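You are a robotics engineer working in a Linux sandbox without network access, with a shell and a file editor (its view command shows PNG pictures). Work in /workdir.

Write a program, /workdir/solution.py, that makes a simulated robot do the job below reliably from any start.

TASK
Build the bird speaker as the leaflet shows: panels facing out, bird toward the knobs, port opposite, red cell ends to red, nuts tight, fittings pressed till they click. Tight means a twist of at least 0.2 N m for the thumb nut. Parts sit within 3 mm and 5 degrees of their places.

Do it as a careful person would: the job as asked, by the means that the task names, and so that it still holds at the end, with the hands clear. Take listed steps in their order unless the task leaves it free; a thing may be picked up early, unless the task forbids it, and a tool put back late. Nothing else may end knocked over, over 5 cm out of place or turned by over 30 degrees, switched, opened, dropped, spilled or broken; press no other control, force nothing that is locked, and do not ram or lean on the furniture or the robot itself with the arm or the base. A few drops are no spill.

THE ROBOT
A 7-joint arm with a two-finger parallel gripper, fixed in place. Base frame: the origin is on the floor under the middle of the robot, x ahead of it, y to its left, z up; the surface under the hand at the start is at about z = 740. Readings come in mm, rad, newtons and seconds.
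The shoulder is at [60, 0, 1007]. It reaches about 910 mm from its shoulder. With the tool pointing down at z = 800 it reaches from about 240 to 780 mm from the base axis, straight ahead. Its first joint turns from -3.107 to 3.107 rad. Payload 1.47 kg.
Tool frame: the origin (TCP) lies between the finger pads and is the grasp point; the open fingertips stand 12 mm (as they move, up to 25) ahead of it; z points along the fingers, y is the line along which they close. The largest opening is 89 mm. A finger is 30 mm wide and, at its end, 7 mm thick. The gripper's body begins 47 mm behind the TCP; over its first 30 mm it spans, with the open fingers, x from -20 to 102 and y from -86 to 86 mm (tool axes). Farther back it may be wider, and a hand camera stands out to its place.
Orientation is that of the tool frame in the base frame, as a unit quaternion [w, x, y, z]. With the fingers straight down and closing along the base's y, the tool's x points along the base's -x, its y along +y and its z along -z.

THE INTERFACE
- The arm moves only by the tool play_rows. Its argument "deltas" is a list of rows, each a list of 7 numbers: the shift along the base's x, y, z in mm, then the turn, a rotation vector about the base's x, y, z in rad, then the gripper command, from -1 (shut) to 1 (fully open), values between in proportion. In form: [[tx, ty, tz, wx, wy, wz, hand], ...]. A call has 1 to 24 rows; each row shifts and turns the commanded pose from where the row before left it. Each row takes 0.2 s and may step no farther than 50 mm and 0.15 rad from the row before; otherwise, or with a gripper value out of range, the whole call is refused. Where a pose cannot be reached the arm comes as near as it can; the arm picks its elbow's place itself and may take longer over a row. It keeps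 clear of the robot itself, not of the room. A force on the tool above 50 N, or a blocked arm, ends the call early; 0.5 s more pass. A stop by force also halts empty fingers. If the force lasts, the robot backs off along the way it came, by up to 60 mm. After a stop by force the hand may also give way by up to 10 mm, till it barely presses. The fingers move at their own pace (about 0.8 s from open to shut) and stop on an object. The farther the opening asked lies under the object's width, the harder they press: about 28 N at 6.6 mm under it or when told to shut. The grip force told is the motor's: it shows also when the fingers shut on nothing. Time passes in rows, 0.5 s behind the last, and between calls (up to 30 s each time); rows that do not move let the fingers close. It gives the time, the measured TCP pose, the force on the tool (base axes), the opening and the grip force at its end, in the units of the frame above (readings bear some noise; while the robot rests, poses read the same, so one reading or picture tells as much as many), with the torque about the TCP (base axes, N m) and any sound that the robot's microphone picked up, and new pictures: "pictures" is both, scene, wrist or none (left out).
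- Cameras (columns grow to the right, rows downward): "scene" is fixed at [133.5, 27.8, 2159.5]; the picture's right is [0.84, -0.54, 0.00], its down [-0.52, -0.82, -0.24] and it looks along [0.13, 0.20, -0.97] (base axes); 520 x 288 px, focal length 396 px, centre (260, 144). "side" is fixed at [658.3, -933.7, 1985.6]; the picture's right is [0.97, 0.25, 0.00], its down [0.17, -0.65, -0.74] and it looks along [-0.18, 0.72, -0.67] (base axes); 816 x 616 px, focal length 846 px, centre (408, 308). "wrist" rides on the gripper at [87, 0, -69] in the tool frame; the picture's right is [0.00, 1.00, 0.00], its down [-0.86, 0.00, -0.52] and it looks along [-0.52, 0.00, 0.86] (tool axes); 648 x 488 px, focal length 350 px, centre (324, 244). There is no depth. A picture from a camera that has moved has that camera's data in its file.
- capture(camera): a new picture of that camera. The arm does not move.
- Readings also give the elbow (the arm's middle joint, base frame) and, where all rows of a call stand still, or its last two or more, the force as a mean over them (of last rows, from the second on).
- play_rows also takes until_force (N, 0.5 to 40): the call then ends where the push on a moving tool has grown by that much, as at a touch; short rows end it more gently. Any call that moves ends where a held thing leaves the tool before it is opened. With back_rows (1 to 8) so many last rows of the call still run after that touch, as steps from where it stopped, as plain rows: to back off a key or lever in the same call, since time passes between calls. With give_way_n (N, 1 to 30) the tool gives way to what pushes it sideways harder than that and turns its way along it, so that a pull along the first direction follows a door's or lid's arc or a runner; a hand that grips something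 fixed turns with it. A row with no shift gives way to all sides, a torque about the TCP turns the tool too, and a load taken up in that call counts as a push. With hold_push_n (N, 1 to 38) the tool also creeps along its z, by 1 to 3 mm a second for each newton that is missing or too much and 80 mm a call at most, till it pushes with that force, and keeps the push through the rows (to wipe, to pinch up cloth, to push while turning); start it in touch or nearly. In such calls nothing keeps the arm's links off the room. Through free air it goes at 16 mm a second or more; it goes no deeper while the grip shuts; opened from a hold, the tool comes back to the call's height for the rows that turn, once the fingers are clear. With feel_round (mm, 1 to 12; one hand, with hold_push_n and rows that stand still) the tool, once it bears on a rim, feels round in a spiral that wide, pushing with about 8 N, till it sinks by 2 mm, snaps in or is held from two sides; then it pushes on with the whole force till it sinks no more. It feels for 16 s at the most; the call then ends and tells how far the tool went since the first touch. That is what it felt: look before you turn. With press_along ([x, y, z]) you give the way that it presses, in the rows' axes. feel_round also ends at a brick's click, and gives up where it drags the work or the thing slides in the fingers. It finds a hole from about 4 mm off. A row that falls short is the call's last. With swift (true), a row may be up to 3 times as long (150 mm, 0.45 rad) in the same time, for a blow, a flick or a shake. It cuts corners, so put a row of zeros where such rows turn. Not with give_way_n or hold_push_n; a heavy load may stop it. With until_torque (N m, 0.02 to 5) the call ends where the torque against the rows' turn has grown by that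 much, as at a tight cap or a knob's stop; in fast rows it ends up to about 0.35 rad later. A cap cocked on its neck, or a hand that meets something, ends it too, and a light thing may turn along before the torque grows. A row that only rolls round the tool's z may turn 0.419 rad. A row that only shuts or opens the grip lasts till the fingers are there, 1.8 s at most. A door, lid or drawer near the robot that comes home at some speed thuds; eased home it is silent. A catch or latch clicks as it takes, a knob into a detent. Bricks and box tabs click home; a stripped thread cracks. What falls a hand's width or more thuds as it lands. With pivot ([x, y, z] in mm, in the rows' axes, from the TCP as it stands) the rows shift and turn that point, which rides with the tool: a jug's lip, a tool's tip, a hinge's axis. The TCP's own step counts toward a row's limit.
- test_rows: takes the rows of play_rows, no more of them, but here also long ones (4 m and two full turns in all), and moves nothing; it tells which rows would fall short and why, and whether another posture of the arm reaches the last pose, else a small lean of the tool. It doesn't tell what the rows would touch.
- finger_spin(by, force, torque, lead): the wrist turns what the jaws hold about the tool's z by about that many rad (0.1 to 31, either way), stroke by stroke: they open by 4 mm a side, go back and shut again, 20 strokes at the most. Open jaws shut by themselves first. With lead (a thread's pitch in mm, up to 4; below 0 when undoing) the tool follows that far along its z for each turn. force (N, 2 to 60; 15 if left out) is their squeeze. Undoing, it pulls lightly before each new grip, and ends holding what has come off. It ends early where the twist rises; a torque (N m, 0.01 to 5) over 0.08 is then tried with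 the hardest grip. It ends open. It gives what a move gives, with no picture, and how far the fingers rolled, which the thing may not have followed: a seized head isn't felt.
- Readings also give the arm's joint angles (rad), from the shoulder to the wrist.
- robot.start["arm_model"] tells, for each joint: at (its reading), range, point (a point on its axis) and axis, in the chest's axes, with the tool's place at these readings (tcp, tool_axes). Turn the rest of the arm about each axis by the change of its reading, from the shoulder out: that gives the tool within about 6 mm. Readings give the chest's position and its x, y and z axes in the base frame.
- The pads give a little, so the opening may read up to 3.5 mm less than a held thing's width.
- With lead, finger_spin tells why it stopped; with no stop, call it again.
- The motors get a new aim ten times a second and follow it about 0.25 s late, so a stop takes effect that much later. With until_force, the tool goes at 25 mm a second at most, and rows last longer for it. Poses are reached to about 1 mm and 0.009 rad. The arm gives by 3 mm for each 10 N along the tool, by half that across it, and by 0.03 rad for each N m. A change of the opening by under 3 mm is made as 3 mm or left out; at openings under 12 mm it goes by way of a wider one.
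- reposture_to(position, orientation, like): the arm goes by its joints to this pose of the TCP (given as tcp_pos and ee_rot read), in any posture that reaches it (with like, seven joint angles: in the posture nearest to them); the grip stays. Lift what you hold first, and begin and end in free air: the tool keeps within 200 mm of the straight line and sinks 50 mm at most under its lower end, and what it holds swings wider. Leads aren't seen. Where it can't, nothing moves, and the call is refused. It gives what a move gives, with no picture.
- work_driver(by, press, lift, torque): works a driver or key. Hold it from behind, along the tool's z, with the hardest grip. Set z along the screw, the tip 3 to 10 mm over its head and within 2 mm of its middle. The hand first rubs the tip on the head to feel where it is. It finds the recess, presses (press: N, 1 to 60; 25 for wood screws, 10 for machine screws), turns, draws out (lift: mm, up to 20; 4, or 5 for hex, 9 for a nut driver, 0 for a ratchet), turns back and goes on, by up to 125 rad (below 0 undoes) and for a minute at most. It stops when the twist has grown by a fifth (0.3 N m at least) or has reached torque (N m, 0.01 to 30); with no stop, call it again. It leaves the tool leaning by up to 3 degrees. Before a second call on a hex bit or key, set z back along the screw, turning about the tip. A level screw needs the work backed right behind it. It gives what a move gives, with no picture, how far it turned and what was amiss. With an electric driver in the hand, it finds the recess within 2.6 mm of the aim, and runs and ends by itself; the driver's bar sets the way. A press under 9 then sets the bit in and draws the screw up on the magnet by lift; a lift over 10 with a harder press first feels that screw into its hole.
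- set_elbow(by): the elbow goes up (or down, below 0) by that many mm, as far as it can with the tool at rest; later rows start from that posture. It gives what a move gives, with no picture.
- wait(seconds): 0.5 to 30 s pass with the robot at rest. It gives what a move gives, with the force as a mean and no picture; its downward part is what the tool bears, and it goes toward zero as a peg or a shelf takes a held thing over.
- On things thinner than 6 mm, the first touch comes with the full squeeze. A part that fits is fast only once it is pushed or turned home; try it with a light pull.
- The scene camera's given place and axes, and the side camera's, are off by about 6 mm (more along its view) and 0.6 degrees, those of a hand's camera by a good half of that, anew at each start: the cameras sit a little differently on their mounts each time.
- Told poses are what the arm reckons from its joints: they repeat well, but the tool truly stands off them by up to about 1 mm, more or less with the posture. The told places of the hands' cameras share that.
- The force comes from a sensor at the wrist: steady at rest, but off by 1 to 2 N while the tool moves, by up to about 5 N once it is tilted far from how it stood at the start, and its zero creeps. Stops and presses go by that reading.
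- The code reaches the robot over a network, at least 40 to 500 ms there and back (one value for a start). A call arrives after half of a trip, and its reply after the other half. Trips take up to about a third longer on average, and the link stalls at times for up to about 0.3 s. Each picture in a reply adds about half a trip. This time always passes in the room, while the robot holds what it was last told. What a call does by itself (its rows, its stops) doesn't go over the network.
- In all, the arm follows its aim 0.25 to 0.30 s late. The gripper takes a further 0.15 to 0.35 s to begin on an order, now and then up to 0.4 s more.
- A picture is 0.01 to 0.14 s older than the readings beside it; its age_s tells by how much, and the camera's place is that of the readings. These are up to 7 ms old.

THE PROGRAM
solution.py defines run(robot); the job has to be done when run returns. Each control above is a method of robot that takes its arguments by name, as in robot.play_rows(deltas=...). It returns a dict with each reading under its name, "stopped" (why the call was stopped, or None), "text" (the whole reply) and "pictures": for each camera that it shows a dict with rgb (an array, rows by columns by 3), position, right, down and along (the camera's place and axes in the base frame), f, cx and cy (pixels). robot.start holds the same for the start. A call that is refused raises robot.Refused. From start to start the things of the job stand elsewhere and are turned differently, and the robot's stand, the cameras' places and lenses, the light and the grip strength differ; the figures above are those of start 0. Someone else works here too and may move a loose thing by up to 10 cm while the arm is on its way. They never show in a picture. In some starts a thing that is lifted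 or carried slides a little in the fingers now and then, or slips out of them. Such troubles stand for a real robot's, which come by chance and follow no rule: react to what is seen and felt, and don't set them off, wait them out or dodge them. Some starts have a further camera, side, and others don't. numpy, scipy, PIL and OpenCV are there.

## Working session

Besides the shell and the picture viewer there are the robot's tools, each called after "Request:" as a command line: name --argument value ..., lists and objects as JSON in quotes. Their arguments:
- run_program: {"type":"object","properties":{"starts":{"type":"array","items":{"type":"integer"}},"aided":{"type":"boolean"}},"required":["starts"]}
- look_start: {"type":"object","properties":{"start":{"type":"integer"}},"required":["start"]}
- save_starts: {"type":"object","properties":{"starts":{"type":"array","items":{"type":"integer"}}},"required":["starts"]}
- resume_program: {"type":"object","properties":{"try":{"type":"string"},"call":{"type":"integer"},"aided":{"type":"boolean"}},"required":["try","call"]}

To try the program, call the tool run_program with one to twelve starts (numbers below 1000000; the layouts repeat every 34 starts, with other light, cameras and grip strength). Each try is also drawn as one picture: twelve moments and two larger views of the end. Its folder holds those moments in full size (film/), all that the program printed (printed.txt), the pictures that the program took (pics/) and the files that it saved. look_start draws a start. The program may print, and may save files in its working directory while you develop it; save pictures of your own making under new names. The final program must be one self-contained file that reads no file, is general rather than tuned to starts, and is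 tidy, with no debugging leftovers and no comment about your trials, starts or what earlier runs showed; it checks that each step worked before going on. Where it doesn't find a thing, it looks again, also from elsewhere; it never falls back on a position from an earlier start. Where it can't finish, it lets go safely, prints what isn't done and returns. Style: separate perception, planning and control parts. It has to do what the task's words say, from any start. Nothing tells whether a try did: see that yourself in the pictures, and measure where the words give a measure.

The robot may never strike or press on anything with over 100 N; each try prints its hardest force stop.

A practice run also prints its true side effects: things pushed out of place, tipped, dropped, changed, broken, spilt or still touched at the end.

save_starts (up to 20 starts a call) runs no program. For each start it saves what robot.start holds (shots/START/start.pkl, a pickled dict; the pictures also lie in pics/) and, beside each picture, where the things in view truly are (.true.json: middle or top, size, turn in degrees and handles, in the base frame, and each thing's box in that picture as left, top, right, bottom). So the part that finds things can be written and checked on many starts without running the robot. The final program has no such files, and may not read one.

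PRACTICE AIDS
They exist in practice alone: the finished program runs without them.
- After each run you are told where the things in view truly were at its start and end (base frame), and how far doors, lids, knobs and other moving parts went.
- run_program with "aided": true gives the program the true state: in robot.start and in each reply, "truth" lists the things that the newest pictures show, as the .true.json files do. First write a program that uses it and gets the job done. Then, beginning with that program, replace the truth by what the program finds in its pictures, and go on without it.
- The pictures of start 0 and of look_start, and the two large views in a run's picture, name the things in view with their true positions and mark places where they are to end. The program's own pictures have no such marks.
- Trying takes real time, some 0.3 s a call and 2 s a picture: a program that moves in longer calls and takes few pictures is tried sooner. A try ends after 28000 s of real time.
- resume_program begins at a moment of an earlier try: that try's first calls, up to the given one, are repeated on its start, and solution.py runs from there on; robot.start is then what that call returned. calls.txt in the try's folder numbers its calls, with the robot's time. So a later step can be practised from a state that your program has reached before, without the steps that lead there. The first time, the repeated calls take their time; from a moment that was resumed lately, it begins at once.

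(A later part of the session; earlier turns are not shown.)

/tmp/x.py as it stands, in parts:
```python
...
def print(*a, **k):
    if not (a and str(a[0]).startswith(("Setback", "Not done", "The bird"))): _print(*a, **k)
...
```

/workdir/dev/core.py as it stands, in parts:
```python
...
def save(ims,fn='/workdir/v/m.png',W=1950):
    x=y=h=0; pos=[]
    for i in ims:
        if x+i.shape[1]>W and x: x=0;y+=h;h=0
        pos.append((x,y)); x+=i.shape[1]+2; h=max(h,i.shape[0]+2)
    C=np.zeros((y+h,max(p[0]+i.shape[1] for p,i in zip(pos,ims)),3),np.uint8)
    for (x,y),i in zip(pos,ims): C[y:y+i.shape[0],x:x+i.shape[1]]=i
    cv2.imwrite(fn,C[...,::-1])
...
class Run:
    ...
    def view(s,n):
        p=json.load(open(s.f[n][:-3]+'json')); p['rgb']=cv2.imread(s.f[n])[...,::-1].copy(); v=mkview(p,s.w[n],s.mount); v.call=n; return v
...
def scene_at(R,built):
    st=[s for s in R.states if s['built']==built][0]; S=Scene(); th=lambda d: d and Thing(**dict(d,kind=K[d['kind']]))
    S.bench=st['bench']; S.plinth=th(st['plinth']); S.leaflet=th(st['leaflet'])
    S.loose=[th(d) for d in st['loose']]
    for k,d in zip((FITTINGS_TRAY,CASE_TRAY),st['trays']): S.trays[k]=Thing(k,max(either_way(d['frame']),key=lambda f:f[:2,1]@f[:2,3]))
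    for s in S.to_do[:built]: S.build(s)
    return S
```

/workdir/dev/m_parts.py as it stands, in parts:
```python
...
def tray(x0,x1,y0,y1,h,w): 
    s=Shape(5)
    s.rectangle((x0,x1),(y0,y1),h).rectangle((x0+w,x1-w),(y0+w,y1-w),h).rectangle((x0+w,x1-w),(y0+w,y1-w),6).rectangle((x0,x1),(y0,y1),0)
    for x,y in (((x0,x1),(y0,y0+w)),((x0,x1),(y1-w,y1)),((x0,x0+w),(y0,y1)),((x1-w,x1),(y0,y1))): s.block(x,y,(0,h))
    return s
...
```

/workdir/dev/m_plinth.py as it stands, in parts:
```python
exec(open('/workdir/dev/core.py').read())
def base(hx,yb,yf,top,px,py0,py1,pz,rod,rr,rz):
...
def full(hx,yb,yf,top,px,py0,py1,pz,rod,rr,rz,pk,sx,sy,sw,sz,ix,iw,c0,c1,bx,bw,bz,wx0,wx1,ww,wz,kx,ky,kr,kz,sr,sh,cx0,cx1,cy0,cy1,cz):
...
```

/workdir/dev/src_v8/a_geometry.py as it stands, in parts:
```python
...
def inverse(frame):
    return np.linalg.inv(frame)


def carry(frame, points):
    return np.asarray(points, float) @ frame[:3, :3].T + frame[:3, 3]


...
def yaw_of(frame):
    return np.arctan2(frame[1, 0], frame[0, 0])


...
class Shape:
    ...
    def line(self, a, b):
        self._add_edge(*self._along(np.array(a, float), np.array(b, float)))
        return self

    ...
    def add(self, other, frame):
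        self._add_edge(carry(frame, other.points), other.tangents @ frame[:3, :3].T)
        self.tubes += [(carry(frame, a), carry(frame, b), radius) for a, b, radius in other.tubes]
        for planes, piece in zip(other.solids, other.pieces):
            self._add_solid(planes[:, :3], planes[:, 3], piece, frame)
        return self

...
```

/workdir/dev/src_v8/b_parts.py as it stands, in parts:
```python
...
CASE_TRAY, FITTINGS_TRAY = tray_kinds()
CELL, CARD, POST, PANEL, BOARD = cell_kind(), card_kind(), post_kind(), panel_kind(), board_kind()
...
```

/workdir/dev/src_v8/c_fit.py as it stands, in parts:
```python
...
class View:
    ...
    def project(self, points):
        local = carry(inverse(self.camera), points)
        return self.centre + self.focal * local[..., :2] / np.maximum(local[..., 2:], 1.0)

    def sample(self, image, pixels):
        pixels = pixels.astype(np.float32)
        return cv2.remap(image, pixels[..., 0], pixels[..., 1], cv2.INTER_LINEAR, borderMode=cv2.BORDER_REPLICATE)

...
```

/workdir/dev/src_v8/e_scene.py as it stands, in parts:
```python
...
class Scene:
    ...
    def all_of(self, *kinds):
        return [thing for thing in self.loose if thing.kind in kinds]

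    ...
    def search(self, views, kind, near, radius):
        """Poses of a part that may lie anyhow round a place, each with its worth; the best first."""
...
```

View /workdir/v/m.png

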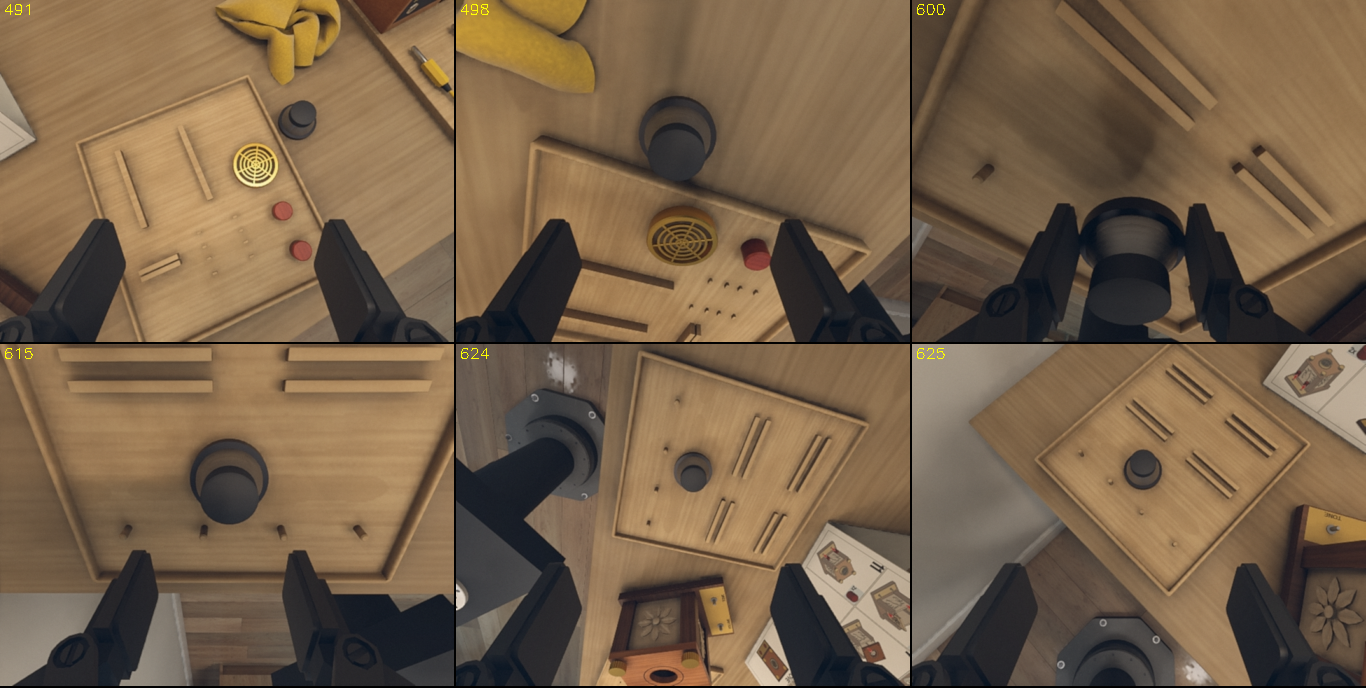

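```bash
cd /workdir; for n in 617 618 619 620 628 629 630; do grep "^$n " runs/049_start68/replies.txt | sed "s/\[('.*//" | cut -c1-620; done; cat src/g_arm.py
```

```text
617 play_rows {'pictures': 'wrist'} 8 rows [  2.03   0.85 -94.49   0.15   0.07   0.16] hand 0.51 -> t: 2488.5 | tcp_pos: [103.2, 554.0, 834.9] | ee_rot: [-0.385, 0.002, 0.923, 0.006] | force: [-0.8, -0.6, -1.1] | moment: [0.11, 0.11, -0.04] | width: 67.0 | grip_force: 0.1 | joint angles: [0.293, 1.319, 1.347, 1.667, -0.517, 1.155, -1.513] | elbow: [320.0, 132.0, 1069.0] | joints allow a turn about the tool's z of: [5.236, -1.745] | chest position: [-0.1, 0.1, 1007.1] | chest axes: [[1.0, 0.0, 0.0], [0.0, 1.0, 0.0], [0.0, 0.0, 1.0]] 
618 play_rows {} 3 rows [  0.08   0.45 -22.41   0.01   0.01   0.  ] hand 0.51 -> t: 2489.7 | tcp_pos: [103.5, 554.9, 812.3] | ee_rot: [-0.388, 0.0, 0.921, 0.009] | force: [-0.4, -0.5, -1.2] | moment: [0.1, 0.15, -0.03] | width: 67.0 | grip_force: 0.0 | joint angles: [0.3, 1.351, 1.316, 1.665, -0.532, 1.126, -1.541] | elbow: [321.0, 134.0, 1058.0] | joints allow a turn about the tool's z of: [5.411, -1.745] | chest position: [-0.1, 0.1, 1007.1] | chest axes: [[1.0, 0.0, 0.0], [0.0, 1.0, 0.0], [0.0, 0.0, 1.0]] 
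619 play_rows {'until_force': 6.0} 15 rows [ -0.08   0.07 -42.69  -0.    -0.    -0.  ] hand 0.51 -> t: 2492.7 | tcp_pos: [103.1, 554.7, 782.3] | ee_rot: [-0.388, 0.0, 0.921, 0.009] | force: [-0.3, 0.2, -0.9] | moment: [0.02, 0.13, 0.04] | width: 67.0 | grip_force: 0.1 | joint angles: [0.316, 1.386, 1.271, 1.658, -0.555, 1.091, -1.567] | elbow: [320.9, 137.9, 1046.1] | joints allow a turn about the tool's z of: [5.411, -1.745] | the forearm leant on something, up to 13 N | chest position: [-0.1, 0.1, 1007.1] | chest axes: [[1.0, 0.0, 0.0], [0.0, 1.0, 0.0], [0.0, 0.0, 1.0]] | stops so far: 1 | stopped in row 13: th
620 play_rows {} 17 rows [  0.     0.   147.26  -0.    -0.    -0.  ] hand 0.51 -> t: 2496.7 | tcp_pos: [103.2, 554.3, 930.1] | ee_rot: [-0.388, 0.0, 0.921, 0.009] | force: [-0.4, -0.6, -1.5] | moment: [0.11, 0.18, -0.05] | width: 67.0 | grip_force: 0.0 | joint angles: [0.272, 1.211, 1.473, 1.62, -0.421, 1.276, -1.456] | elbow: [312.1, 125.0, 1105.2] | joints allow a turn about the tool's z of: [5.061, -1.92] | chest position: [-0.1, 0.1, 1007.1] | chest axes: [[1.0, 0.0, 0.0], [0.0, 1.0, 0.0], [0.0, 0.0, 1.0]] | stops so far: 1 
628 play_rows {'pictures': 'wrist'} 7 rows [ -1.38  -0.44 -98.06   0.08   0.03   0.08] hand 0.51 -> t: 2537.8 | tcp_pos: [105.1, 555.6, 835.2] | ee_rot: [-0.386, 0.0, 0.923, 0.002] | force: [-0.3, -0.4, -1.0] | moment: [0.08, 0.13, -0.01] | width: 67.0 | grip_force: 0.1 | joint angles: [0.387, 1.082, 1.136, 1.663, -0.19, 1.091, -1.719] | elbow: [291.1, 146.0, 1125.0] | joints allow a turn about the tool's z of: [5.411, -1.745] | chest position: [-0.1, 0.1, 1007.1] | chest axes: [[1.0, 0.0, 0.0], [0.0, 1.0, 0.0], [0.0, 0.0, 1.0]] | stops so far: 1 
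629 play_rows {} 3 rows [ -0.35  -0.15 -22.81  -0.    -0.02  -0.  ] hand 0.51 -> t: 2539.0 | tcp_pos: [104.8, 555.0, 812.3] | ee_rot: [-0.375, 0.0, 0.927, 0.001] | force: [-0.2, -0.4, -1.2] | moment: [0.09, 0.17, -0.02] | width: 67.0 | grip_force: 0.1 | joint angles: [0.407, 1.1, 1.101, 1.672, -0.216, 1.052, -1.724] | elbow: [291.0, 151.0, 1119.2] | joints allow a turn about the tool's z of: [5.411, -1.745] | chest position: [-0.1, 0.1, 1007.1] | chest axes: [[1.0, 0.0, 0.0], [0.0, 1.0, 0.0], [0.0, 0.0, 1.0]] | stops so far: 1 
630 play_rows {'until_force': 6.0} 15 rows [  0.04   0.01 -44.58   0.    -0.    -0.  ] hand 0.51 -> t: 2543.0 | tcp_pos: [104.9, 555.6, 770.3] | ee_rot: [-0.375, 0.001, 0.927, 0.001] | force: [-0.1, -0.3, 0.0] | moment: [0.06, 0.15, -0.01] | width: 67.0 | grip_force: 0.4 | joint angles: [0.44, 1.164, 1.047, 1.66, -0.248, 1.002, -1.754] | elbow: [294.0, 160.0, 1099.0] | joints allow a turn about the tool's z of: [5.411, -1.745] | chest position: [-0.1, 0.1, 1007.1] | chest axes: [[1.0, 0.0, 0.0], [0.0, 1.0, 0.0], [0.0, 0.0, 1.0]] | stops so far: 1 | stopped in row 15: the force on the tool changed by as much as wa


# =============================================================================
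# Control: the arm and the gripper
# =============================================================================


class Setback(Exception):
    """Something did not go as planned; the step can be tried again, after a new look at the place."""

    def __init__(self, reason, place=None, host=None):
        super().__init__(reason)
        self.place = place  # where loose parts may have moved
        self.host = host    # a tray that may have slid


class Arm:
    """Moves the tool between poses, and keeps its newest readings."""

    def __init__(self, robot):
        self.robot = robot
        self.mount = np.eye(4)
        self.offsets = []
        self.asked = FULL_OPENING
        self.clicks = 0
        self.hitch = None   # why the last move ended early
        self.tare = np.zeros(3)
        self._read(robot.start)
        self.aim = self.tool

    def _read(self, reply):
        self.reply = reply
        self.opening = reply["width"]
        self.force = np.array(reply["force"]) - self.tare
        self.swivel, self.roll = reply["joint angles"][2], reply["joint angles"][6]
        self.clicks += "snap" in reply["text"] or "click" in reply["text"]
        picture = (reply.get("pictures") or {}).get("wrist")
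        if picture:
            self.view = View(picture, self.opening, self.mount)
            self.tool = self.view.tool
            self.offsets.append(self.tool[:3, 3] - reply["tcp_pos"])
        else:
            turn = Rotation.from_quat(np.roll(reply["ee_rot"], -1)).as_rotvec()
            self.tool = pose(reply["tcp_pos"] + np.median(self.offsets, axis=0), turn)

    def play(self, poses, openings=(), **options):
        """Runs through the poses, one to a row, the first ones with these openings. Tells whether it came to their end."""
        poses, openings = list(poses), iter(openings)
        while poses:
            part, poses, rows = poses[:24], poses[24:], []
            for a, b in zip([self.aim] + part, part):
                self.set_hand(next(openings, self.asked))
                rows.append([*(b - a)[:3, 3].tolist(), *turn_of(b @ inverse(a)).tolist(), 2 * self.asked / FULL_OPENING - 1])
            self._read(self.robot.play_rows(deltas=rows, **{
                key: value for key, value in options.items() if key != "pictures" or not poses}))
            self.aim = part[-1]
            short = distance(self.aim, self.tool) - norm(self.force) * 0.35 + 100 * max(angle_between(self.aim, self.tool) - 0.05, 0)
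            self.hitch = self.reply["stopped"] or short > 12 and "hold_push_n" not in options and "it fell short"
            if self.hitch or short > 2.5:
                self.aim = self.tool
            if self.hitch:
                return False
        return True

    def rows_through(self, waypoints, stride):
        poses, start, roll = [], self.aim, self.roll
        for waypoint in waypoints:
            poses += glide(start, waypoint, roll, stride)
            start, roll = waypoint, roll if angle_between(start, waypoint) < 0.2 else wrist_of(waypoint)[1]
        return poses

    def move(self, waypoints, stride=40.0, look=False):
        """Goes through free air."""
        poses = self.rows_through(waypoints, stride)
        poses.append(poses[-1] if poses else self.aim)
        if not self.play(poses, **({"pictures": "wrist"} if look else {})):
            raise Setback("the arm was stopped: " + self.hitch)
        miss = twist_of(inverse(self.aim) @ self.tool)
        self.aim = self.aim @ pose(0.5 * miss[:3], 0.3 * miss[3:])

    def look(self):
        self.play([self.aim], pictures="wrist")
        return self.view

    def feel(self, waypoints, force, stride=5.0, **options):
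        """Goes slowly till something pushes back with the force. Tells whether the way was free."""
        return self.play(self.rows_through(waypoints, stride), until_force=float(force), **options)

    def settle(self, goal, point=(0, 0, 0), within=0.3):
        """Brings a point that rides with the tool to its goal; the joints take their aims in steps."""
        for attempt in range(8):
            self.move([goal], stride=20)
            miss = carry(goal, point) - carry(self.tool, point)
            if norm(miss[:2]) < within + 0.06 * attempt and abs(miss[2]) < 1:
                break
        if norm(miss) > 2.5:
            raise Setback("the arm does not get to its place")

    def zero(self):
        """Takes the present force reading for no force."""
        self.tare = self.tare + self.force
        self.force = np.zeros(3)

    def press(self, force, depth):
        """Pushes straight down, harder and harder, till something clicks or the force or the depth is reached."""
        start, clicks = self.tool, self.clicks
        outward = np.r_[unit(start[:2, 3] - SHOULDER[:2]), 0]
        for _ in range(24):
            goal = force if self.clicks == clicks else 7.0
            if self.force[2] > goal - 1.5 or self.tool[2, 3] < start[2, 3] - depth:
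                break
            sideways = (0.6 * (start - self.tool)[:3, 3] + 0.1 * self.force) * (1, 1, 0)
            deeper = np.clip(0.3 * (goal - self.force[2]), 0.5, 1.8)
            if not self.play([shifted(self.aim, sideways - deeper * (Z + 0.3 * outward))] * 2):
                break
            trace("push", twist_of(self.tool)[:3] - twist_of(start)[:3], self.force, self.clicks)

    def relax(self):
        """Takes the load off the tool, so that it does not spring when it lets go."""
        for _ in range(5):
            if norm(self.force) < 4:
                break
            outward = np.r_[unit(self.tool[:2, 3] - SHOULDER[:2]), 0]
            back = 0.25 * (self.force[2] - 2) * (Z + 0.3 * outward) + 0.12 * self.force * (1, 1, 0)
            self.play([shifted(self.aim, back)] * 2)

    def feel_round(self, radius):
        self.play([self.aim] * 4, hold_push_n=8.0, press_along=[0, 0, -1], feel_round=float(radius))
        self.aim = shifted(self.tool, -self.force * (0.15, 0.15, 0.3))

    def rub(self, radius, turn, point):
        """Slides in a small spiral, out and in again, under a light push."""
        phase = np.arange(1, 25) / 24
        sizes, angles = np.sin(np.pi * phase), 6 * np.pi * phase
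        centre = carry(self.aim, point)
        rows = [flat(*(centre + radius * size * np.array([np.cos(angle), np.sin(angle), 0])), turn * size * np.sin(0.7 * angle))
                @ shifted(self.aim, -centre) for size, angle in zip(sizes, angles)]
        self.play(rows, hold_push_n=4.0, press_along=[0, 0, -1])
        self.aim = shifted(self.tool, -self.force * (0.15, 0.15, 0.3))

    def set_hand(self, opening):
        """The fingers go to this opening during the next move."""
        self.asked = float(np.clip(opening, 0, FULL_OPENING))

    def open_to(self, opening):
        self.set_hand(opening)
        self.play([self.aim] * 2)

    def draw_along(self, stages, force):
        """Goes in one go through poses, each with its opening, and shuts. The fingertip that
        touches the work at the outset bears on it with the force, which eases as the fingers close."""
        self.press(force, 7)
        first, widest = stages[0]
        sunk = first[2, 3] + finger_length(self.opening) - finger_length(widest) - self.aim[2, 3]
        rows = [(shifted(tool, (0.15 * force * (1 - opening / widest) - sunk) * Z), opening)
                for (start, _), (goal, opening) in zip(stages[:1] + stages, stages) for tool in glide(start, goal, self.roll, 10)]
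        note("  preload", sunk, self.force)
        self.play([tool for tool, _ in rows], [opening * (opening > 28) for _, opening in rows[1:]] + [0])
        note("  drawn", self.opening, self.reply["grip_force"], self.force, self.hitch)

    def straighten_elbow(self):
        """Takes the posture with the elbow upright, from which the wrist turns equally far both ways."""
        turn = np.roll(Rotation.from_matrix(self.tool[:3, :3]).as_quat(), 1)
        like = [float(bearing(self.tool)), -0.3, 0, 2.1, 0, 1.35, float(wrist_of(self.tool)[1])]
        try:
            self._read(self.robot.reposture_to(position=list(self.reply["tcp_pos"]), orientation=turn.tolist(), like=like))
        except self.robot.Refused:
            return
        self.aim = self.tool

    def spin(self, angle, **options):
        """Turns what is between the fingers. Tells how far they rolled, and whether the twist stopped them."""
        self._read(self.robot.finger_spin(by=float(angle), **options))
        self.aim = self.tool
        self.set_hand(self.opening)
        rolled = re.search(r"fingers rolled: (-?[\d.]+)", self.reply["text"])
        return abs(float(rolled[1])) if rolled else 0.0, "twist" in (self.reply["stopped"] or "")
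```

```bash
cd /workdir; grep -c "leant on" runs/0[2-4]*/replies.txt | grep -v ":0"; grep -h "leant on" runs/0[2-4]*/replies.txt | sed "s/\[('.*//" | grep -o "^[0-9]* [a-z_]*\|tcp_pos: [^|]*\|ee_rot: [^|]*\|joint angles: [^|]*\|the [a-z ]* leant on[^|]*" | paste - - - - - | cut -c1-260 | head -40; grep "^619 " runs/049_start68/replies.txt | sed "s/\[('.*//" | cut -c560-900; cat runs/049_start68/printed.txt | tail -5
```

```text
runs/024_start0/replies.txt:1
runs/049_start68/replies.txt:1
363 play_rows	tcp_pos: [46.7, 614.5, 886.7] 	ee_rot: [0.528, -0.469, -0.483, -0.518] 	joint angles: [1.288, 1.035, 0.349, 2.084, -0.145, -1.576, -0.293] 	the forearm leant on something, up to 96 N 
619 play_rows	tcp_pos: [103.1, 554.7, 782.3] 	ee_rot: [-0.388, 0.0, 0.921, 0.009] 	joint angles: [0.316, 1.386, 1.271, 1.658, -0.555, 1.091, -1.567] 	the forearm leant on something, up to 13 N 
], [0.0, 0.0, 1.0]] | stops so far: 1 | stopped in row 13: the arm was blocked (forearm on something outside); the commanded pose is now the measured one 
Setback: the fallen loudspeaker cannot be taken up.
Setback: something is in the way of the loudspeaker.
Setback: something is in the way of the loudspeaker.
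Not done: loudspeaker, grille, knob, knob.
built 16
```

```bash
cd /workdir; ls runs/049_start68/film | tr '\n' ' '; python3 - <<'E'
import cv2,glob
fs=sorted(glob.glob('/workdir/runs/049_start68/film/*'))
im=cv2.imread(fs[-1]); print(fs[-1],im.shape)
cv2.imwrite('/workdir/v/n.png',cv2.resize(im,None,fx=900/im.shape[1],fy=900/im.shape[1],interpolation=cv2.INTER_AREA))
E
```

```text
00_0s.png 01_75s.png 02_129s.png 03_206s.png 04_321s.png 05_469s.png 06_745s.png 07_1077s.png 08_1381s.png 09_1739s.png 10_2056s.png 11_2547s.png /workdir/runs/049_start68/film/11_2547s.png (400, 640, 3)
```

View /workdir/v/n.png

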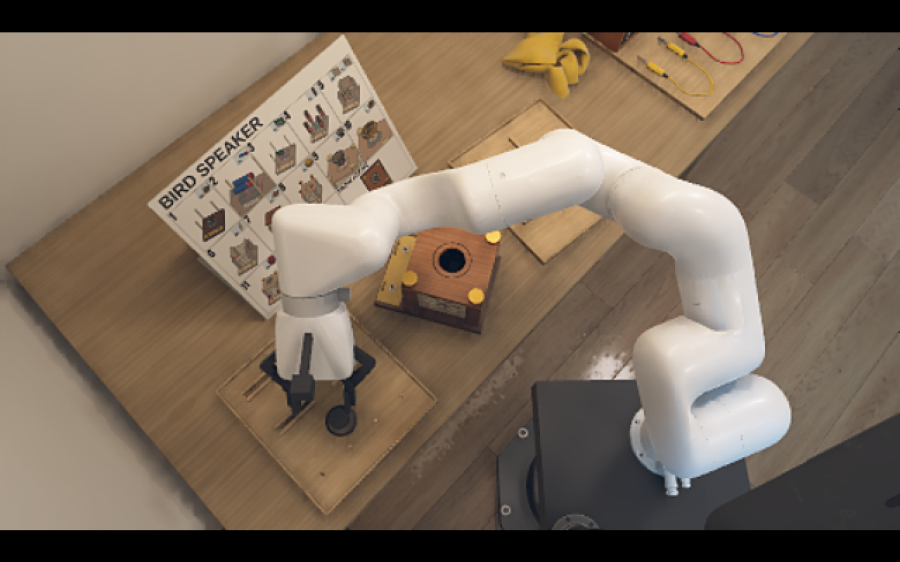

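```bash
cd /workdir; grep -l set_elbow dev/*.py dev/src_v*/*.py runs/*/calls.txt 2>/dev/null | head; cat > /tmp/k.py <<'E'
exec(open('/workdir/dev/core.py').read())
import glob
for d in sorted(glob.glob('/workdir/runs/049_*'))+sorted(glob.glob('/workdir/runs/047_*')):
    R=Run(d.split('/')[-1])
    try: S=scene_at(R,0)
    except Exception as e: continue
    T=inverse(S.trays[FITTINGS_TRAY].frame)
    print(d[-10:],[(np.round((T@t.frame)[:2,3],1).tolist(),round(np.degrees(yaw_of(T@t.frame)))) for t in S.all_of(CELL)])
R=Run('049_start76'); S=scene_at(R,19); tray=S.trays[FITTINGS_TRAY]
ims=[]
for n in (606,620,633):
    v=R.view(n); 
    xs,ys=np.meshgrid(np.arange(-20,130,0.25),np.arange(0,-120,-0.25))
    for z in (6,):
        P=carry(tray.frame,np.dstack([xs,ys,np.full(xs.shape,z)]))
        im=v.sample(v.rgb,v.project(P)).copy()
        for x in range(-20,130,10): cv2.line(im,(int((x+20)*4),0),(int((x+20)*4),8),(0,255,0)); cv2.putText(im,str(x),(int((x+20)*4)-8,20),0,.35,(255,255,255))
        for y in range(0,-120,-10): cv2.line(im,(0,-4*y),(8,-4*y),(0,255,0)); cv2.putText(im,str(y),(10,-4*y+4),0,.35,(255,255,255))
        ims.append(im)
save(ims,W=1300)
E
python3 /tmp/k.py
```

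```text
runs/043_start14/calls.txt
runs/044_start14/calls.txt
runs/045_start14/calls.txt
49_start68 [([5.2, -76.2], 0), ([5.2, -42.1], 0)]
49_start69 [([5.3, -76.4], 0), ([5.2, -42.3], 0)]
49_start71 [([5.2, -76.7], 0), ([5.3, -42.7], 0)]
49_start72 [([5.5, -76.1], 0), ([5.5, -42.1], 0)]
49_start74 [([5.0, -76.4], 0), ([5.0, -42.6], 0)]
49_start75 [([4.9, -76.3], 0), ([4.9, -42.3], 0)]
49_start76 [([5.7, -76.0], 0), ([5.8, -42.1], 0)]
49_start77 [([5.4, -42.1], 0), ([5.4, -76.2], 0)]
49_start79 [([5.3, -81.0], 0), ([5.3, -47.2], 0)]
49_start80 [([5.3, -42.4], 0), ([5.2, -76.4], 0)]
49_start81 [([4.8, -76.6], 0), ([5.0, -42.6], 0)]
49_start82 [([5.7, -75.8], 0), ([5.7, -41.9], 0)]Traceback (most recent call last):
  File "/tmp/k.py", line 4, in <module>
    R=Run(d.split('/')[-1])
  File "<string>", line 38, in __init__
FileNotFoundError: [Errno 2] No such file or directory: '/workdir/runs/047_start14/widths.pkl'
```

View /workdir/v/m.png

```text
The path /workdir/v/m.png does not exist. Please provide a valid path.
```

```bash
cd /workdir; grep -h -B1 "set_elbow" runs/043_start14/replies.txt runs/044_start14/replies.txt runs/045_start14/replies.txt | sed "s/\[('.*//" | grep -o "^[0-9]* [a-z_]* [^|]*->\|joint angles: [^|]*\|elbow: [^|]*" | paste - - - | cut -c1-220 | head -14; sed -i 's/for d in sorted(glob.glob(.\/workdir\/runs\/049_\*.)).*/for d in []:/' /tmp/k.py; python3 /tmp/k.py
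```

```text
grep: runs/043_start14/replies.txt: No such file or directory
grep: runs/044_start14/replies.txt: No such file or directory
grep: runs/045_start14/replies.txt: No such file or directory
```

View /workdir/v/m.png

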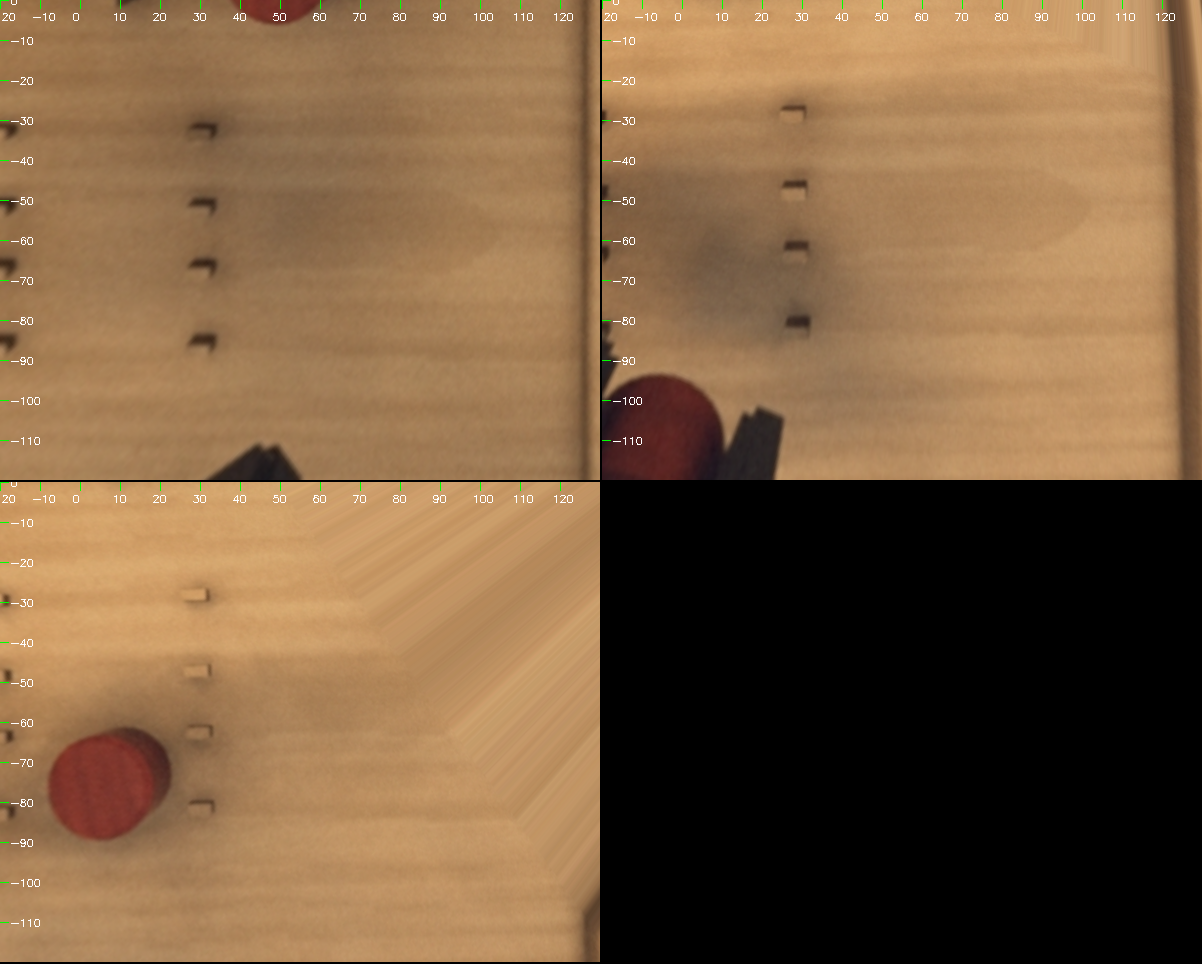

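```bash
cd /workdir; grep -h -A1 -B1 "set_elbow" runs/04[345]_start14/calls.txt | cut -c1-200 | head -20; tail -20 runs/045_start14/printed.txt | cut -c1-250; cat dev/wrap.py dev/build.py dev/x9.py
```

```text
315 799.0 s play_rows
316 800.5 s set_elbow
317 801.7 s set_elbow
318 803.0 s set_elbow
--
4 12.4 s reposture_to
5 14.0 s set_elbow
6 15.5 s set_elbow
7 16.9 s reposture_to
8 18.6 s set_elbow
9 19.8 s set_elbow
10 24.8 s play_rows
11 27.4 s set_elbow
12 29.1 s set_elbow
13 31.7 s set_elbow
14 33.0 s set_elbow
--
6 19.5 s reposture_to
7 21.3 s set_elbow
8 22.5 s set_elbow
rep 12.4 [341.6, 290.6, 1100.6] [-1.0, 0.574, 2.161, 1.885, -0.469, 1.599, 0.424] [168.9, -89.9, 1269.1] None
rep 15.9 [341.3, 290.9, 1100.6] [0.78, -0.239, 0.019, 1.908, 0.003, 1.478, -0.005] [46.1, -12.2, 1304.0] None
rep 19.5 [341.0, 291.5, 1100.9] [-1.044, 0.527, 2.173, 1.88, -0.428, 1.588, 0.391] [159.0, -83.0, 1275.0] None
elbow 22.5 [341.6, 290.9, 1100.6] [-1.658, 0.29, 2.573, 1.901, -0.157, 1.496, 0.143] [85.0, -44.0, 1300.0] None
rep 26.7 [341.4, 290.5, 1100.5] [0.775, -0.237, 0.024, 1.906, 0.003, 1.482, -0.005] [45.9, -12.1, 1304.0] None
rep 29.0 [341.6, 290.3, 1100.7] [-0.223, -0.387, 0.824, 1.897, 0.274, 1.524, -0.257] [-7.0, 55.0, 1292.0] None
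rep 31.3 [341.9, 290.3, 1100.9] [0.771, -0.237, 0.026, 1.904, 0.002, 1.484, -0.003] [46.0, -11.0, 1304.1] None


# ---- development harness ----
import pickle, base64, traceback
np.set_printoptions(suppress=True, linewidth=250, precision=2)
_log = open("log.txt", "w"); _n = [0]; _k = [0]
_KINDS = {k.name: k for k in (PLINTH, LEAFLET, CASE_TRAY, FITTINGS_TRAY, CELL, CARD, POST, PANEL, BOARD, NUT, SPEAKER, GRILLE, KNOB)}
def _fmt(a):
    if isinstance(a, (float, np.floating)): return "%.2f" % a
    if isinstance(a, np.ndarray) and a.shape == (6,): return "[%.1f %.1f %.1f | %.0f %.0f %.0f]" % (*a[:3], *(1000 * a[3:]))
    return str(a).replace("\n", " ")
def note(*a): print(_n[0], *map(_fmt, a), file=_log, flush=True)
def show(name, views, items, crop=True):
    for view in views:
        s = 2
        im = cv2.resize(view.rgb, None, fx=s, fy=s, interpolation=cv2.INTER_CUBIC)
        for shape, frame in items:
            P, T = visible_edges(view, shape, frame, [o for o in items if o[1] is not frame])
            for u, v in (view.project(carry(frame, P)) + .5) * s - .5: im[int(round(v)):int(round(v)) + 2, int(round(u)):int(round(u)) + 2] = (0, 255, 0)
        _k[0] += 1
        cv2.imwrite("o_%04d_%03d_%s.jpg" % (view.call, _k[0], name), im[..., ::-1], [1, 85])
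_vi = View.__init__
def _vinit(self, picture, opening, mount): _vi(self, picture, opening, mount); self.rgb = picture["rgb"]; self.call = _n[0]
View.__init__ = _vinit
_tr = open("trace.txt", "w")
def trace(*a): print(_n[0], *map(_fmt, a), file=_tr, flush=True)
def state(b, name, target):
    arm = b.arm
    note(name, twist_of(inverse(target.frame) @ arm.tool @ b.hold.held), np.round(arm.force, 1), "c%d" % arm.clicks, "w%.1f" % arm.opening,
         *[line[:60].replace("stopped in row", "row") for line in arm.reply["text"].split("\n") if not re.match(r"(t:|tcp_pos|ee_rot|force|mean force|moment|width|grip_force|joint|elbow|chest|strokes)", line)])
def _state(b):
    th = lambda t: t and dict(kind=t.kind.name, frame=t.frame, face=t.face, carving=t.carving)
    s = b.scene
    return dict(call=_n[0], mount=b.arm.mount, offsets=b.arm.offsets, hand=2*b.arm.asked/FULL_OPENING-1, aim=b.arm.aim, tare=b.arm.tare, bench=s.bench, plinth=th(s.plinth), leaflet=th(s.leaflet),
                loose=[th(t) for t in s.loose], trays=[th(t) for t in s.trays.values()], built=20 - len(s.to_do))
_states = []
def checkpoint(b, step):
    _states.append(pickle.loads(pickle.dumps(_state(b)))); pickle.dump(_states, open("states.pkl", "wb"))
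    note("=====", 20 - len(b.scene.to_do), step.name, "t", b.arm.reply["t"])
    if 20 - len(b.scene.to_do) >= STOP: raise SystemExit
def _restore(b, st):
    th = lambda d: d and Thing(**dict(d, kind=_KINDS[d["kind"]]))
    s = b.scene; _n[0] = st["call"]
    b.arm.mount[:] = st["mount"]; b.arm.offsets = list(st["offsets"]); b.arm.asked = (st["hand"]+1)/2*FULL_OPENING; b.arm.aim = st["aim"]; b.arm.tare = st.get("tare", np.zeros(3))
    s.bench = st["bench"]; s.plinth = th(st["plinth"]); s.leaflet = th(st["leaflet"])
    s.loose = [th(d) for d in st["loose"]]
    for k, d in zip((FITTINGS_TRAY, CASE_TRAY), st["trays"]): s.trays[k] = Thing(k, max(either_way(d["frame"]), key=lambda f: f[:2, 1] @ f[:2, 3]))
    for step in s.to_do[:st["built"]]: s.build(step)
class _Robot:
    def __init__(self, robot): self._r = robot; self.start = robot.start; self.Refused = robot.Refused; self.calls = open("replies.txt", "w"); self.pics = {}
    def __getattr__(self, name):
        def call(**k):
            _n[0] += 1
            o = getattr(self._r, name)(**k)
            p = (o.get("pictures") or {}).get("wrist")
            if p: self.pics[_n[0]] = o["width"]; pickle.dump(self.pics, open("widths.pkl", "wb"))
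            rows = k.pop("deltas", None)
            print(_n[0], name, k, "" if rows is None else "%d rows %s hand %.2f" % (len(rows), np.sum(rows, 0)[:6], rows[-1][6]), "->", o["text"].replace("\n", " | ")[:900],
                  *([[(t["name"][:9], *t.get("centre", ()), t.get("yaw"), t.get("tilt")) for t in o["truth"]]] if o.get("truth") else []), file=self.calls, flush=True)
            return o
        return call
def run(robot):
    if STATE and not robot.start.get("pictures"): robot.start["pictures"] = robot.capture(camera="wrist")["pictures"]
    b = Builder(_Robot(robot))
    if STATE: _restore(b, pickle.loads(base64.b64decode(STATE)))
    try: b.run()
    except SystemExit: pass
    except Exception: note(traceback.format_exc()); print(traceback.format_exc()[-160:])
    print("built", 20 - len(b.scene.to_do))
import sys,glob,pickle,base64,argparse
a=argparse.ArgumentParser(); a.add_argument('--run'); a.add_argument('--step',type=int); a.add_argument('--stop',type=int,default=99); a.add_argument('--extra'); a=a.parse_args()
s=''.join(open(f).read() for f in sorted(glob.glob('/workdir/src/[a-y]_*.py')))+open('/workdir/dev/wrap.py').read()
st=''
if a.run:
    S=[x for x in pickle.load(open(glob.glob(f'/workdir/runs/{a.run}*/states.pkl')[0],'rb')) if x['built']==a.step][0]
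    st=base64.b64encode(pickle.dumps(S)).decode(); print('resume at call',S['call'])
s+=f'\nSTATE={st!r}\nSTOP={a.stop}\n'
if a.extra: s+=open(a.extra).read()
open('/workdir/solution.py','w').write(s); compile(s,'s','exec')

# practice only: lets some parts fall soon after they are lifted
_lift, _done, _rng = Builder.lift, set(), []
def _lift_and_drop(self, part, grip, held):
    _lift(self, part, grip, held)
    arm, scene = self.arm, self.scene
    if not _rng: _rng.append(np.random.default_rng(int(abs(arm.tool[0, 3] * 100)) + SEED))
    rng, key = _rng[0], len(scene.to_do)
    if key in _done: return
    _done.add(key)
    if rng.random() > ODDS.get(part.kind.name, ODDS["else"]): return
    rise = rng.choice([rng.uniform(5, 50), rng.uniform(50, 150)])
    arm.move(climb(arm.aim, rise))
    if rng.random() < 0.25:
        arm.move(self.way_up(arm.aim))
        arm.move([shifted(arm.aim, rng.uniform(0.1, 0.6) * (scene.plinth.frame - arm.aim)[:3, 3] * (1, 1, 0))])
    arm.set_hand(self.hold.grip.width + 4)
    shift, turn, P = 2 * Z + rng.normal(size=3) * 1.2 * (1, 1, 0), rng.normal(size=3) * 0.012, [arm.aim]
    for _ in range(4): P.append(shifted(pose(turn=turn) @ shifted(P[-1], -P[-1][:3, 3]), P[-1][:3, 3] + shift))
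    arm.play(P[1:]); arm.open_to(0)
    note("DROPPED", part.kind.name, part.face, rise); _print(part.kind.name[-5:], end=" ")
    raise Setback("dropped")
Builder.lift = _lift_and_drop
_print = print
def print(*a, **k):
    if not (a and str(a[0]).startswith(("Setback", "Not done", "The bird"))): _print(*a, **k)
```

```bash
cd /workdir; cat > /tmp/k.py <<'E'
import glob,re,numpy as np
from scipy.spatial.transform import Rotation as Ro
rows=[]
for d in sorted(glob.glob('/workdir/runs/04[0-9]_*')):
    try: L=open(d+'/replies.txt').read().split('\n')
    except Exception: continue
    for l in L:
        m=re.search(r'tcp_pos: (\[.*?\]) \| ee_rot: (\[.*?\]).*joint angles: (\[.*?\]) \| elbow: (\[.*?\])',l)
        if not m: continue
        p,q,j,e=(np.array(eval(x)) for x in m.groups())
        z=Ro.from_quat(np.roll(q,-1)).as_matrix()[:,2]
        rows.append((d.split('/')[-1],int(l.split()[0]),p[2],np.arccos(-z[2]),j[2],e[2],(p-247*z)[2],j[1]))
A=np.array([r[2:] for r in rows]); print(len(A))
low=A[:,0]<880
for t in (0.3,0.6,0.8,1.0,1.3,1.6): print(t,[(np.sum(low&(abs(A[:,2])>t)&(A[:,1]>a))) for a in (-1,0.3,0.6)])
mid=(A[:,3]+A[:,4])/2
seen=set()
for i in np.argsort(mid)[:3000]:
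    k=(rows[i][0],rows[i][1]//25)
    if k in seen: continue
    seen.add(k); print(rows[i][:2],np.round(A[i],2))
    if len(seen)>14: break
E
python3 /tmp/k.py
```

```text
20914
0.3 [np.int64(7511), np.int64(535), np.int64(423)]
0.6 [np.int64(3336), np.int64(275), np.int64(242)]
0.8 [np.int64(2209), np.int64(188), np.int64(177)]
1.0 [np.int64(1032), np.int64(153), np.int64(144)]
1.3 [np.int64(399), np.int64(57), np.int64(51)]
1.6 [np.int64(340), np.int64(50), np.int64(47)]
('040_start0', 302) [ 7.8440e+02  9.1000e-01 -1.8600e+00  9.7300e+02  9.3683e+02 -1.6400e+00]
('040_start0', 240) [ 7.8420e+02  9.1000e-01 -1.8600e+00  9.7600e+02  9.3676e+02 -1.6200e+00]
('040_start0', 382) [ 7.8410e+02  9.0000e-01 -1.8300e+00  9.8110e+02  9.3845e+02 -1.6200e+00]
('040_start0', 299) [ 8.1010e+02  9.0000e-01 -1.7600e+00  9.9710e+02  9.6302e+02 -1.5700e+00]
('049_start76', 810) [7.7150e+02 1.0800e+00 6.7000e-01 1.0910e+03 8.8752e+02 1.1400e+00]
('042_start40', 96) [7.7680e+02 9.5000e-01 2.0000e-02 1.0579e+03 9.2068e+02 1.2200e+00]
('049_start76', 699) [7.7200e+02 1.0600e+00 3.9000e-01 1.0889e+03 8.9358e+02 1.1300e+00]
('042_start41', 299) [ 7.7300e+02  1.0600e+00 -8.3000e-01  1.1040e+03  8.9341e+02  1.1200e+00]
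('042_start41', 300) [ 7.7300e+02  1.0600e+00 -8.3000e-01  1.1050e+03  8.9356e+02  1.1100e+00]
('049_start68', 619) [7.8230e+02 8.0000e-01 1.2700e+00 1.0461e+03 9.5481e+02 1.3900e+00]
('040_start0', 266) [ 7.783e+02  6.900e-01 -1.790e+00  1.045e+03  9.686e+02 -1.400e+00]
('040_start0', 409) [ 7.7800e+02  7.0000e-01 -1.8000e+00  1.0498e+03  9.6761e+02 -1.3800e+00]
('048_start36', 100) [7.8890e+02 8.4000e-01 3.1000e-01 1.0681e+03 9.5411e+02 1.1900e+00]
('041_start14', 682) [7.7560e+02 1.1100e+00 6.7000e-01 1.1460e+03 8.8453e+02 9.4000e-01]
('049_start76', 751) [ 7.7460e+02  7.9000e-01 -9.4000e-01  1.0851e+03  9.4918e+02  1.2000e+00]/tmp/k.py:12: RuntimeWarning: invalid value encountered in arccos
  rows.append((d.split('/')[-1],int(l.split()[0]),p[2],np.arccos(-z[2]),j[2],e[2],(p-247*z)[2],j[1]))
```

```bash
cd /workdir/dev; cat ed.py; sed -n 1,75p ../src/a_geometry.py
```

```text
def sub(f,a,b,c=1):
    f='/workdir/src/'+[x for x in __import__('os').listdir('/workdir/src') if x.startswith(f+'_')][0]
    s=open(f).read(); assert a in s,(f,a); assert c==0 or s.count(a)==1,(f,s.count(a),a); open(f,'w').write(s.replace(a,b))
def cut(f,a,b,new):
    f='/workdir/src/'+[x for x in __import__('os').listdir('/workdir/src') if x.startswith(f+'_')][0]
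    s=open(f).read(); i=s.index(a); j=s.index(b,i+1) if b else len(s); open(f,'w').write(s[:i]+new+s[j:])
import functools
import itertools
import re
from dataclasses import dataclass, field, replace

import cv2
import numpy as np
from scipy.spatial import ConvexHull, cKDTree
from scipy.spatial.transform import Rotation

# =============================================================================
# Geometry: poses are 4 x 4 matrices, lengths are mm and angles are rad
# =============================================================================

X, Y, Z = np.eye(3)


def pose(at=(0, 0, 0), turn=(0, 0, 0)):
    matrix = np.eye(4)
    matrix[:3, :3] = cv2.Rodrigues(np.array(turn, float))[0]
    matrix[:3, 3] = at
    return matrix


def flat(x, y, z, yaw=0.0):
    return pose((x, y, z), (0, 0, yaw))


def shifted(frame, by):
    return pose(by) @ frame


def turned(frame, yaw):
    """The frame turned about the vertical through its origin."""
    return flat(*frame[:3, 3], yaw) @ shifted(frame, -frame[:3, 3])


def turns(frame, yaws):
    return [turned(frame, yaw) for yaw in yaws]


def either_way(frame):
    return [frame, frame @ flat(0, 0, 0, np.pi)]


def upright(frame):
    return flat(*frame[:3, 3], yaw_of(frame))


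def inverse(frame):
    return np.linalg.inv(frame)


def carry(frame, points):
    return np.asarray(points, float) @ frame[:3, :3].T + frame[:3, 3]


def turn_of(frame):
    return Rotation.from_matrix(frame[:3, :3]).as_rotvec()


def twist_of(frame):
    return np.r_[frame[:3, 3], turn_of(frame)]


def yaw_of(frame):
    return np.arctan2(frame[1, 0], frame[0, 0])


def tilt_of(frame):
    return np.arccos(np.clip(frame[2, 2], -1, 1))


def wrap(angle):
    return (angle + np.pi) % (2 * np.pi) - np.pi
```

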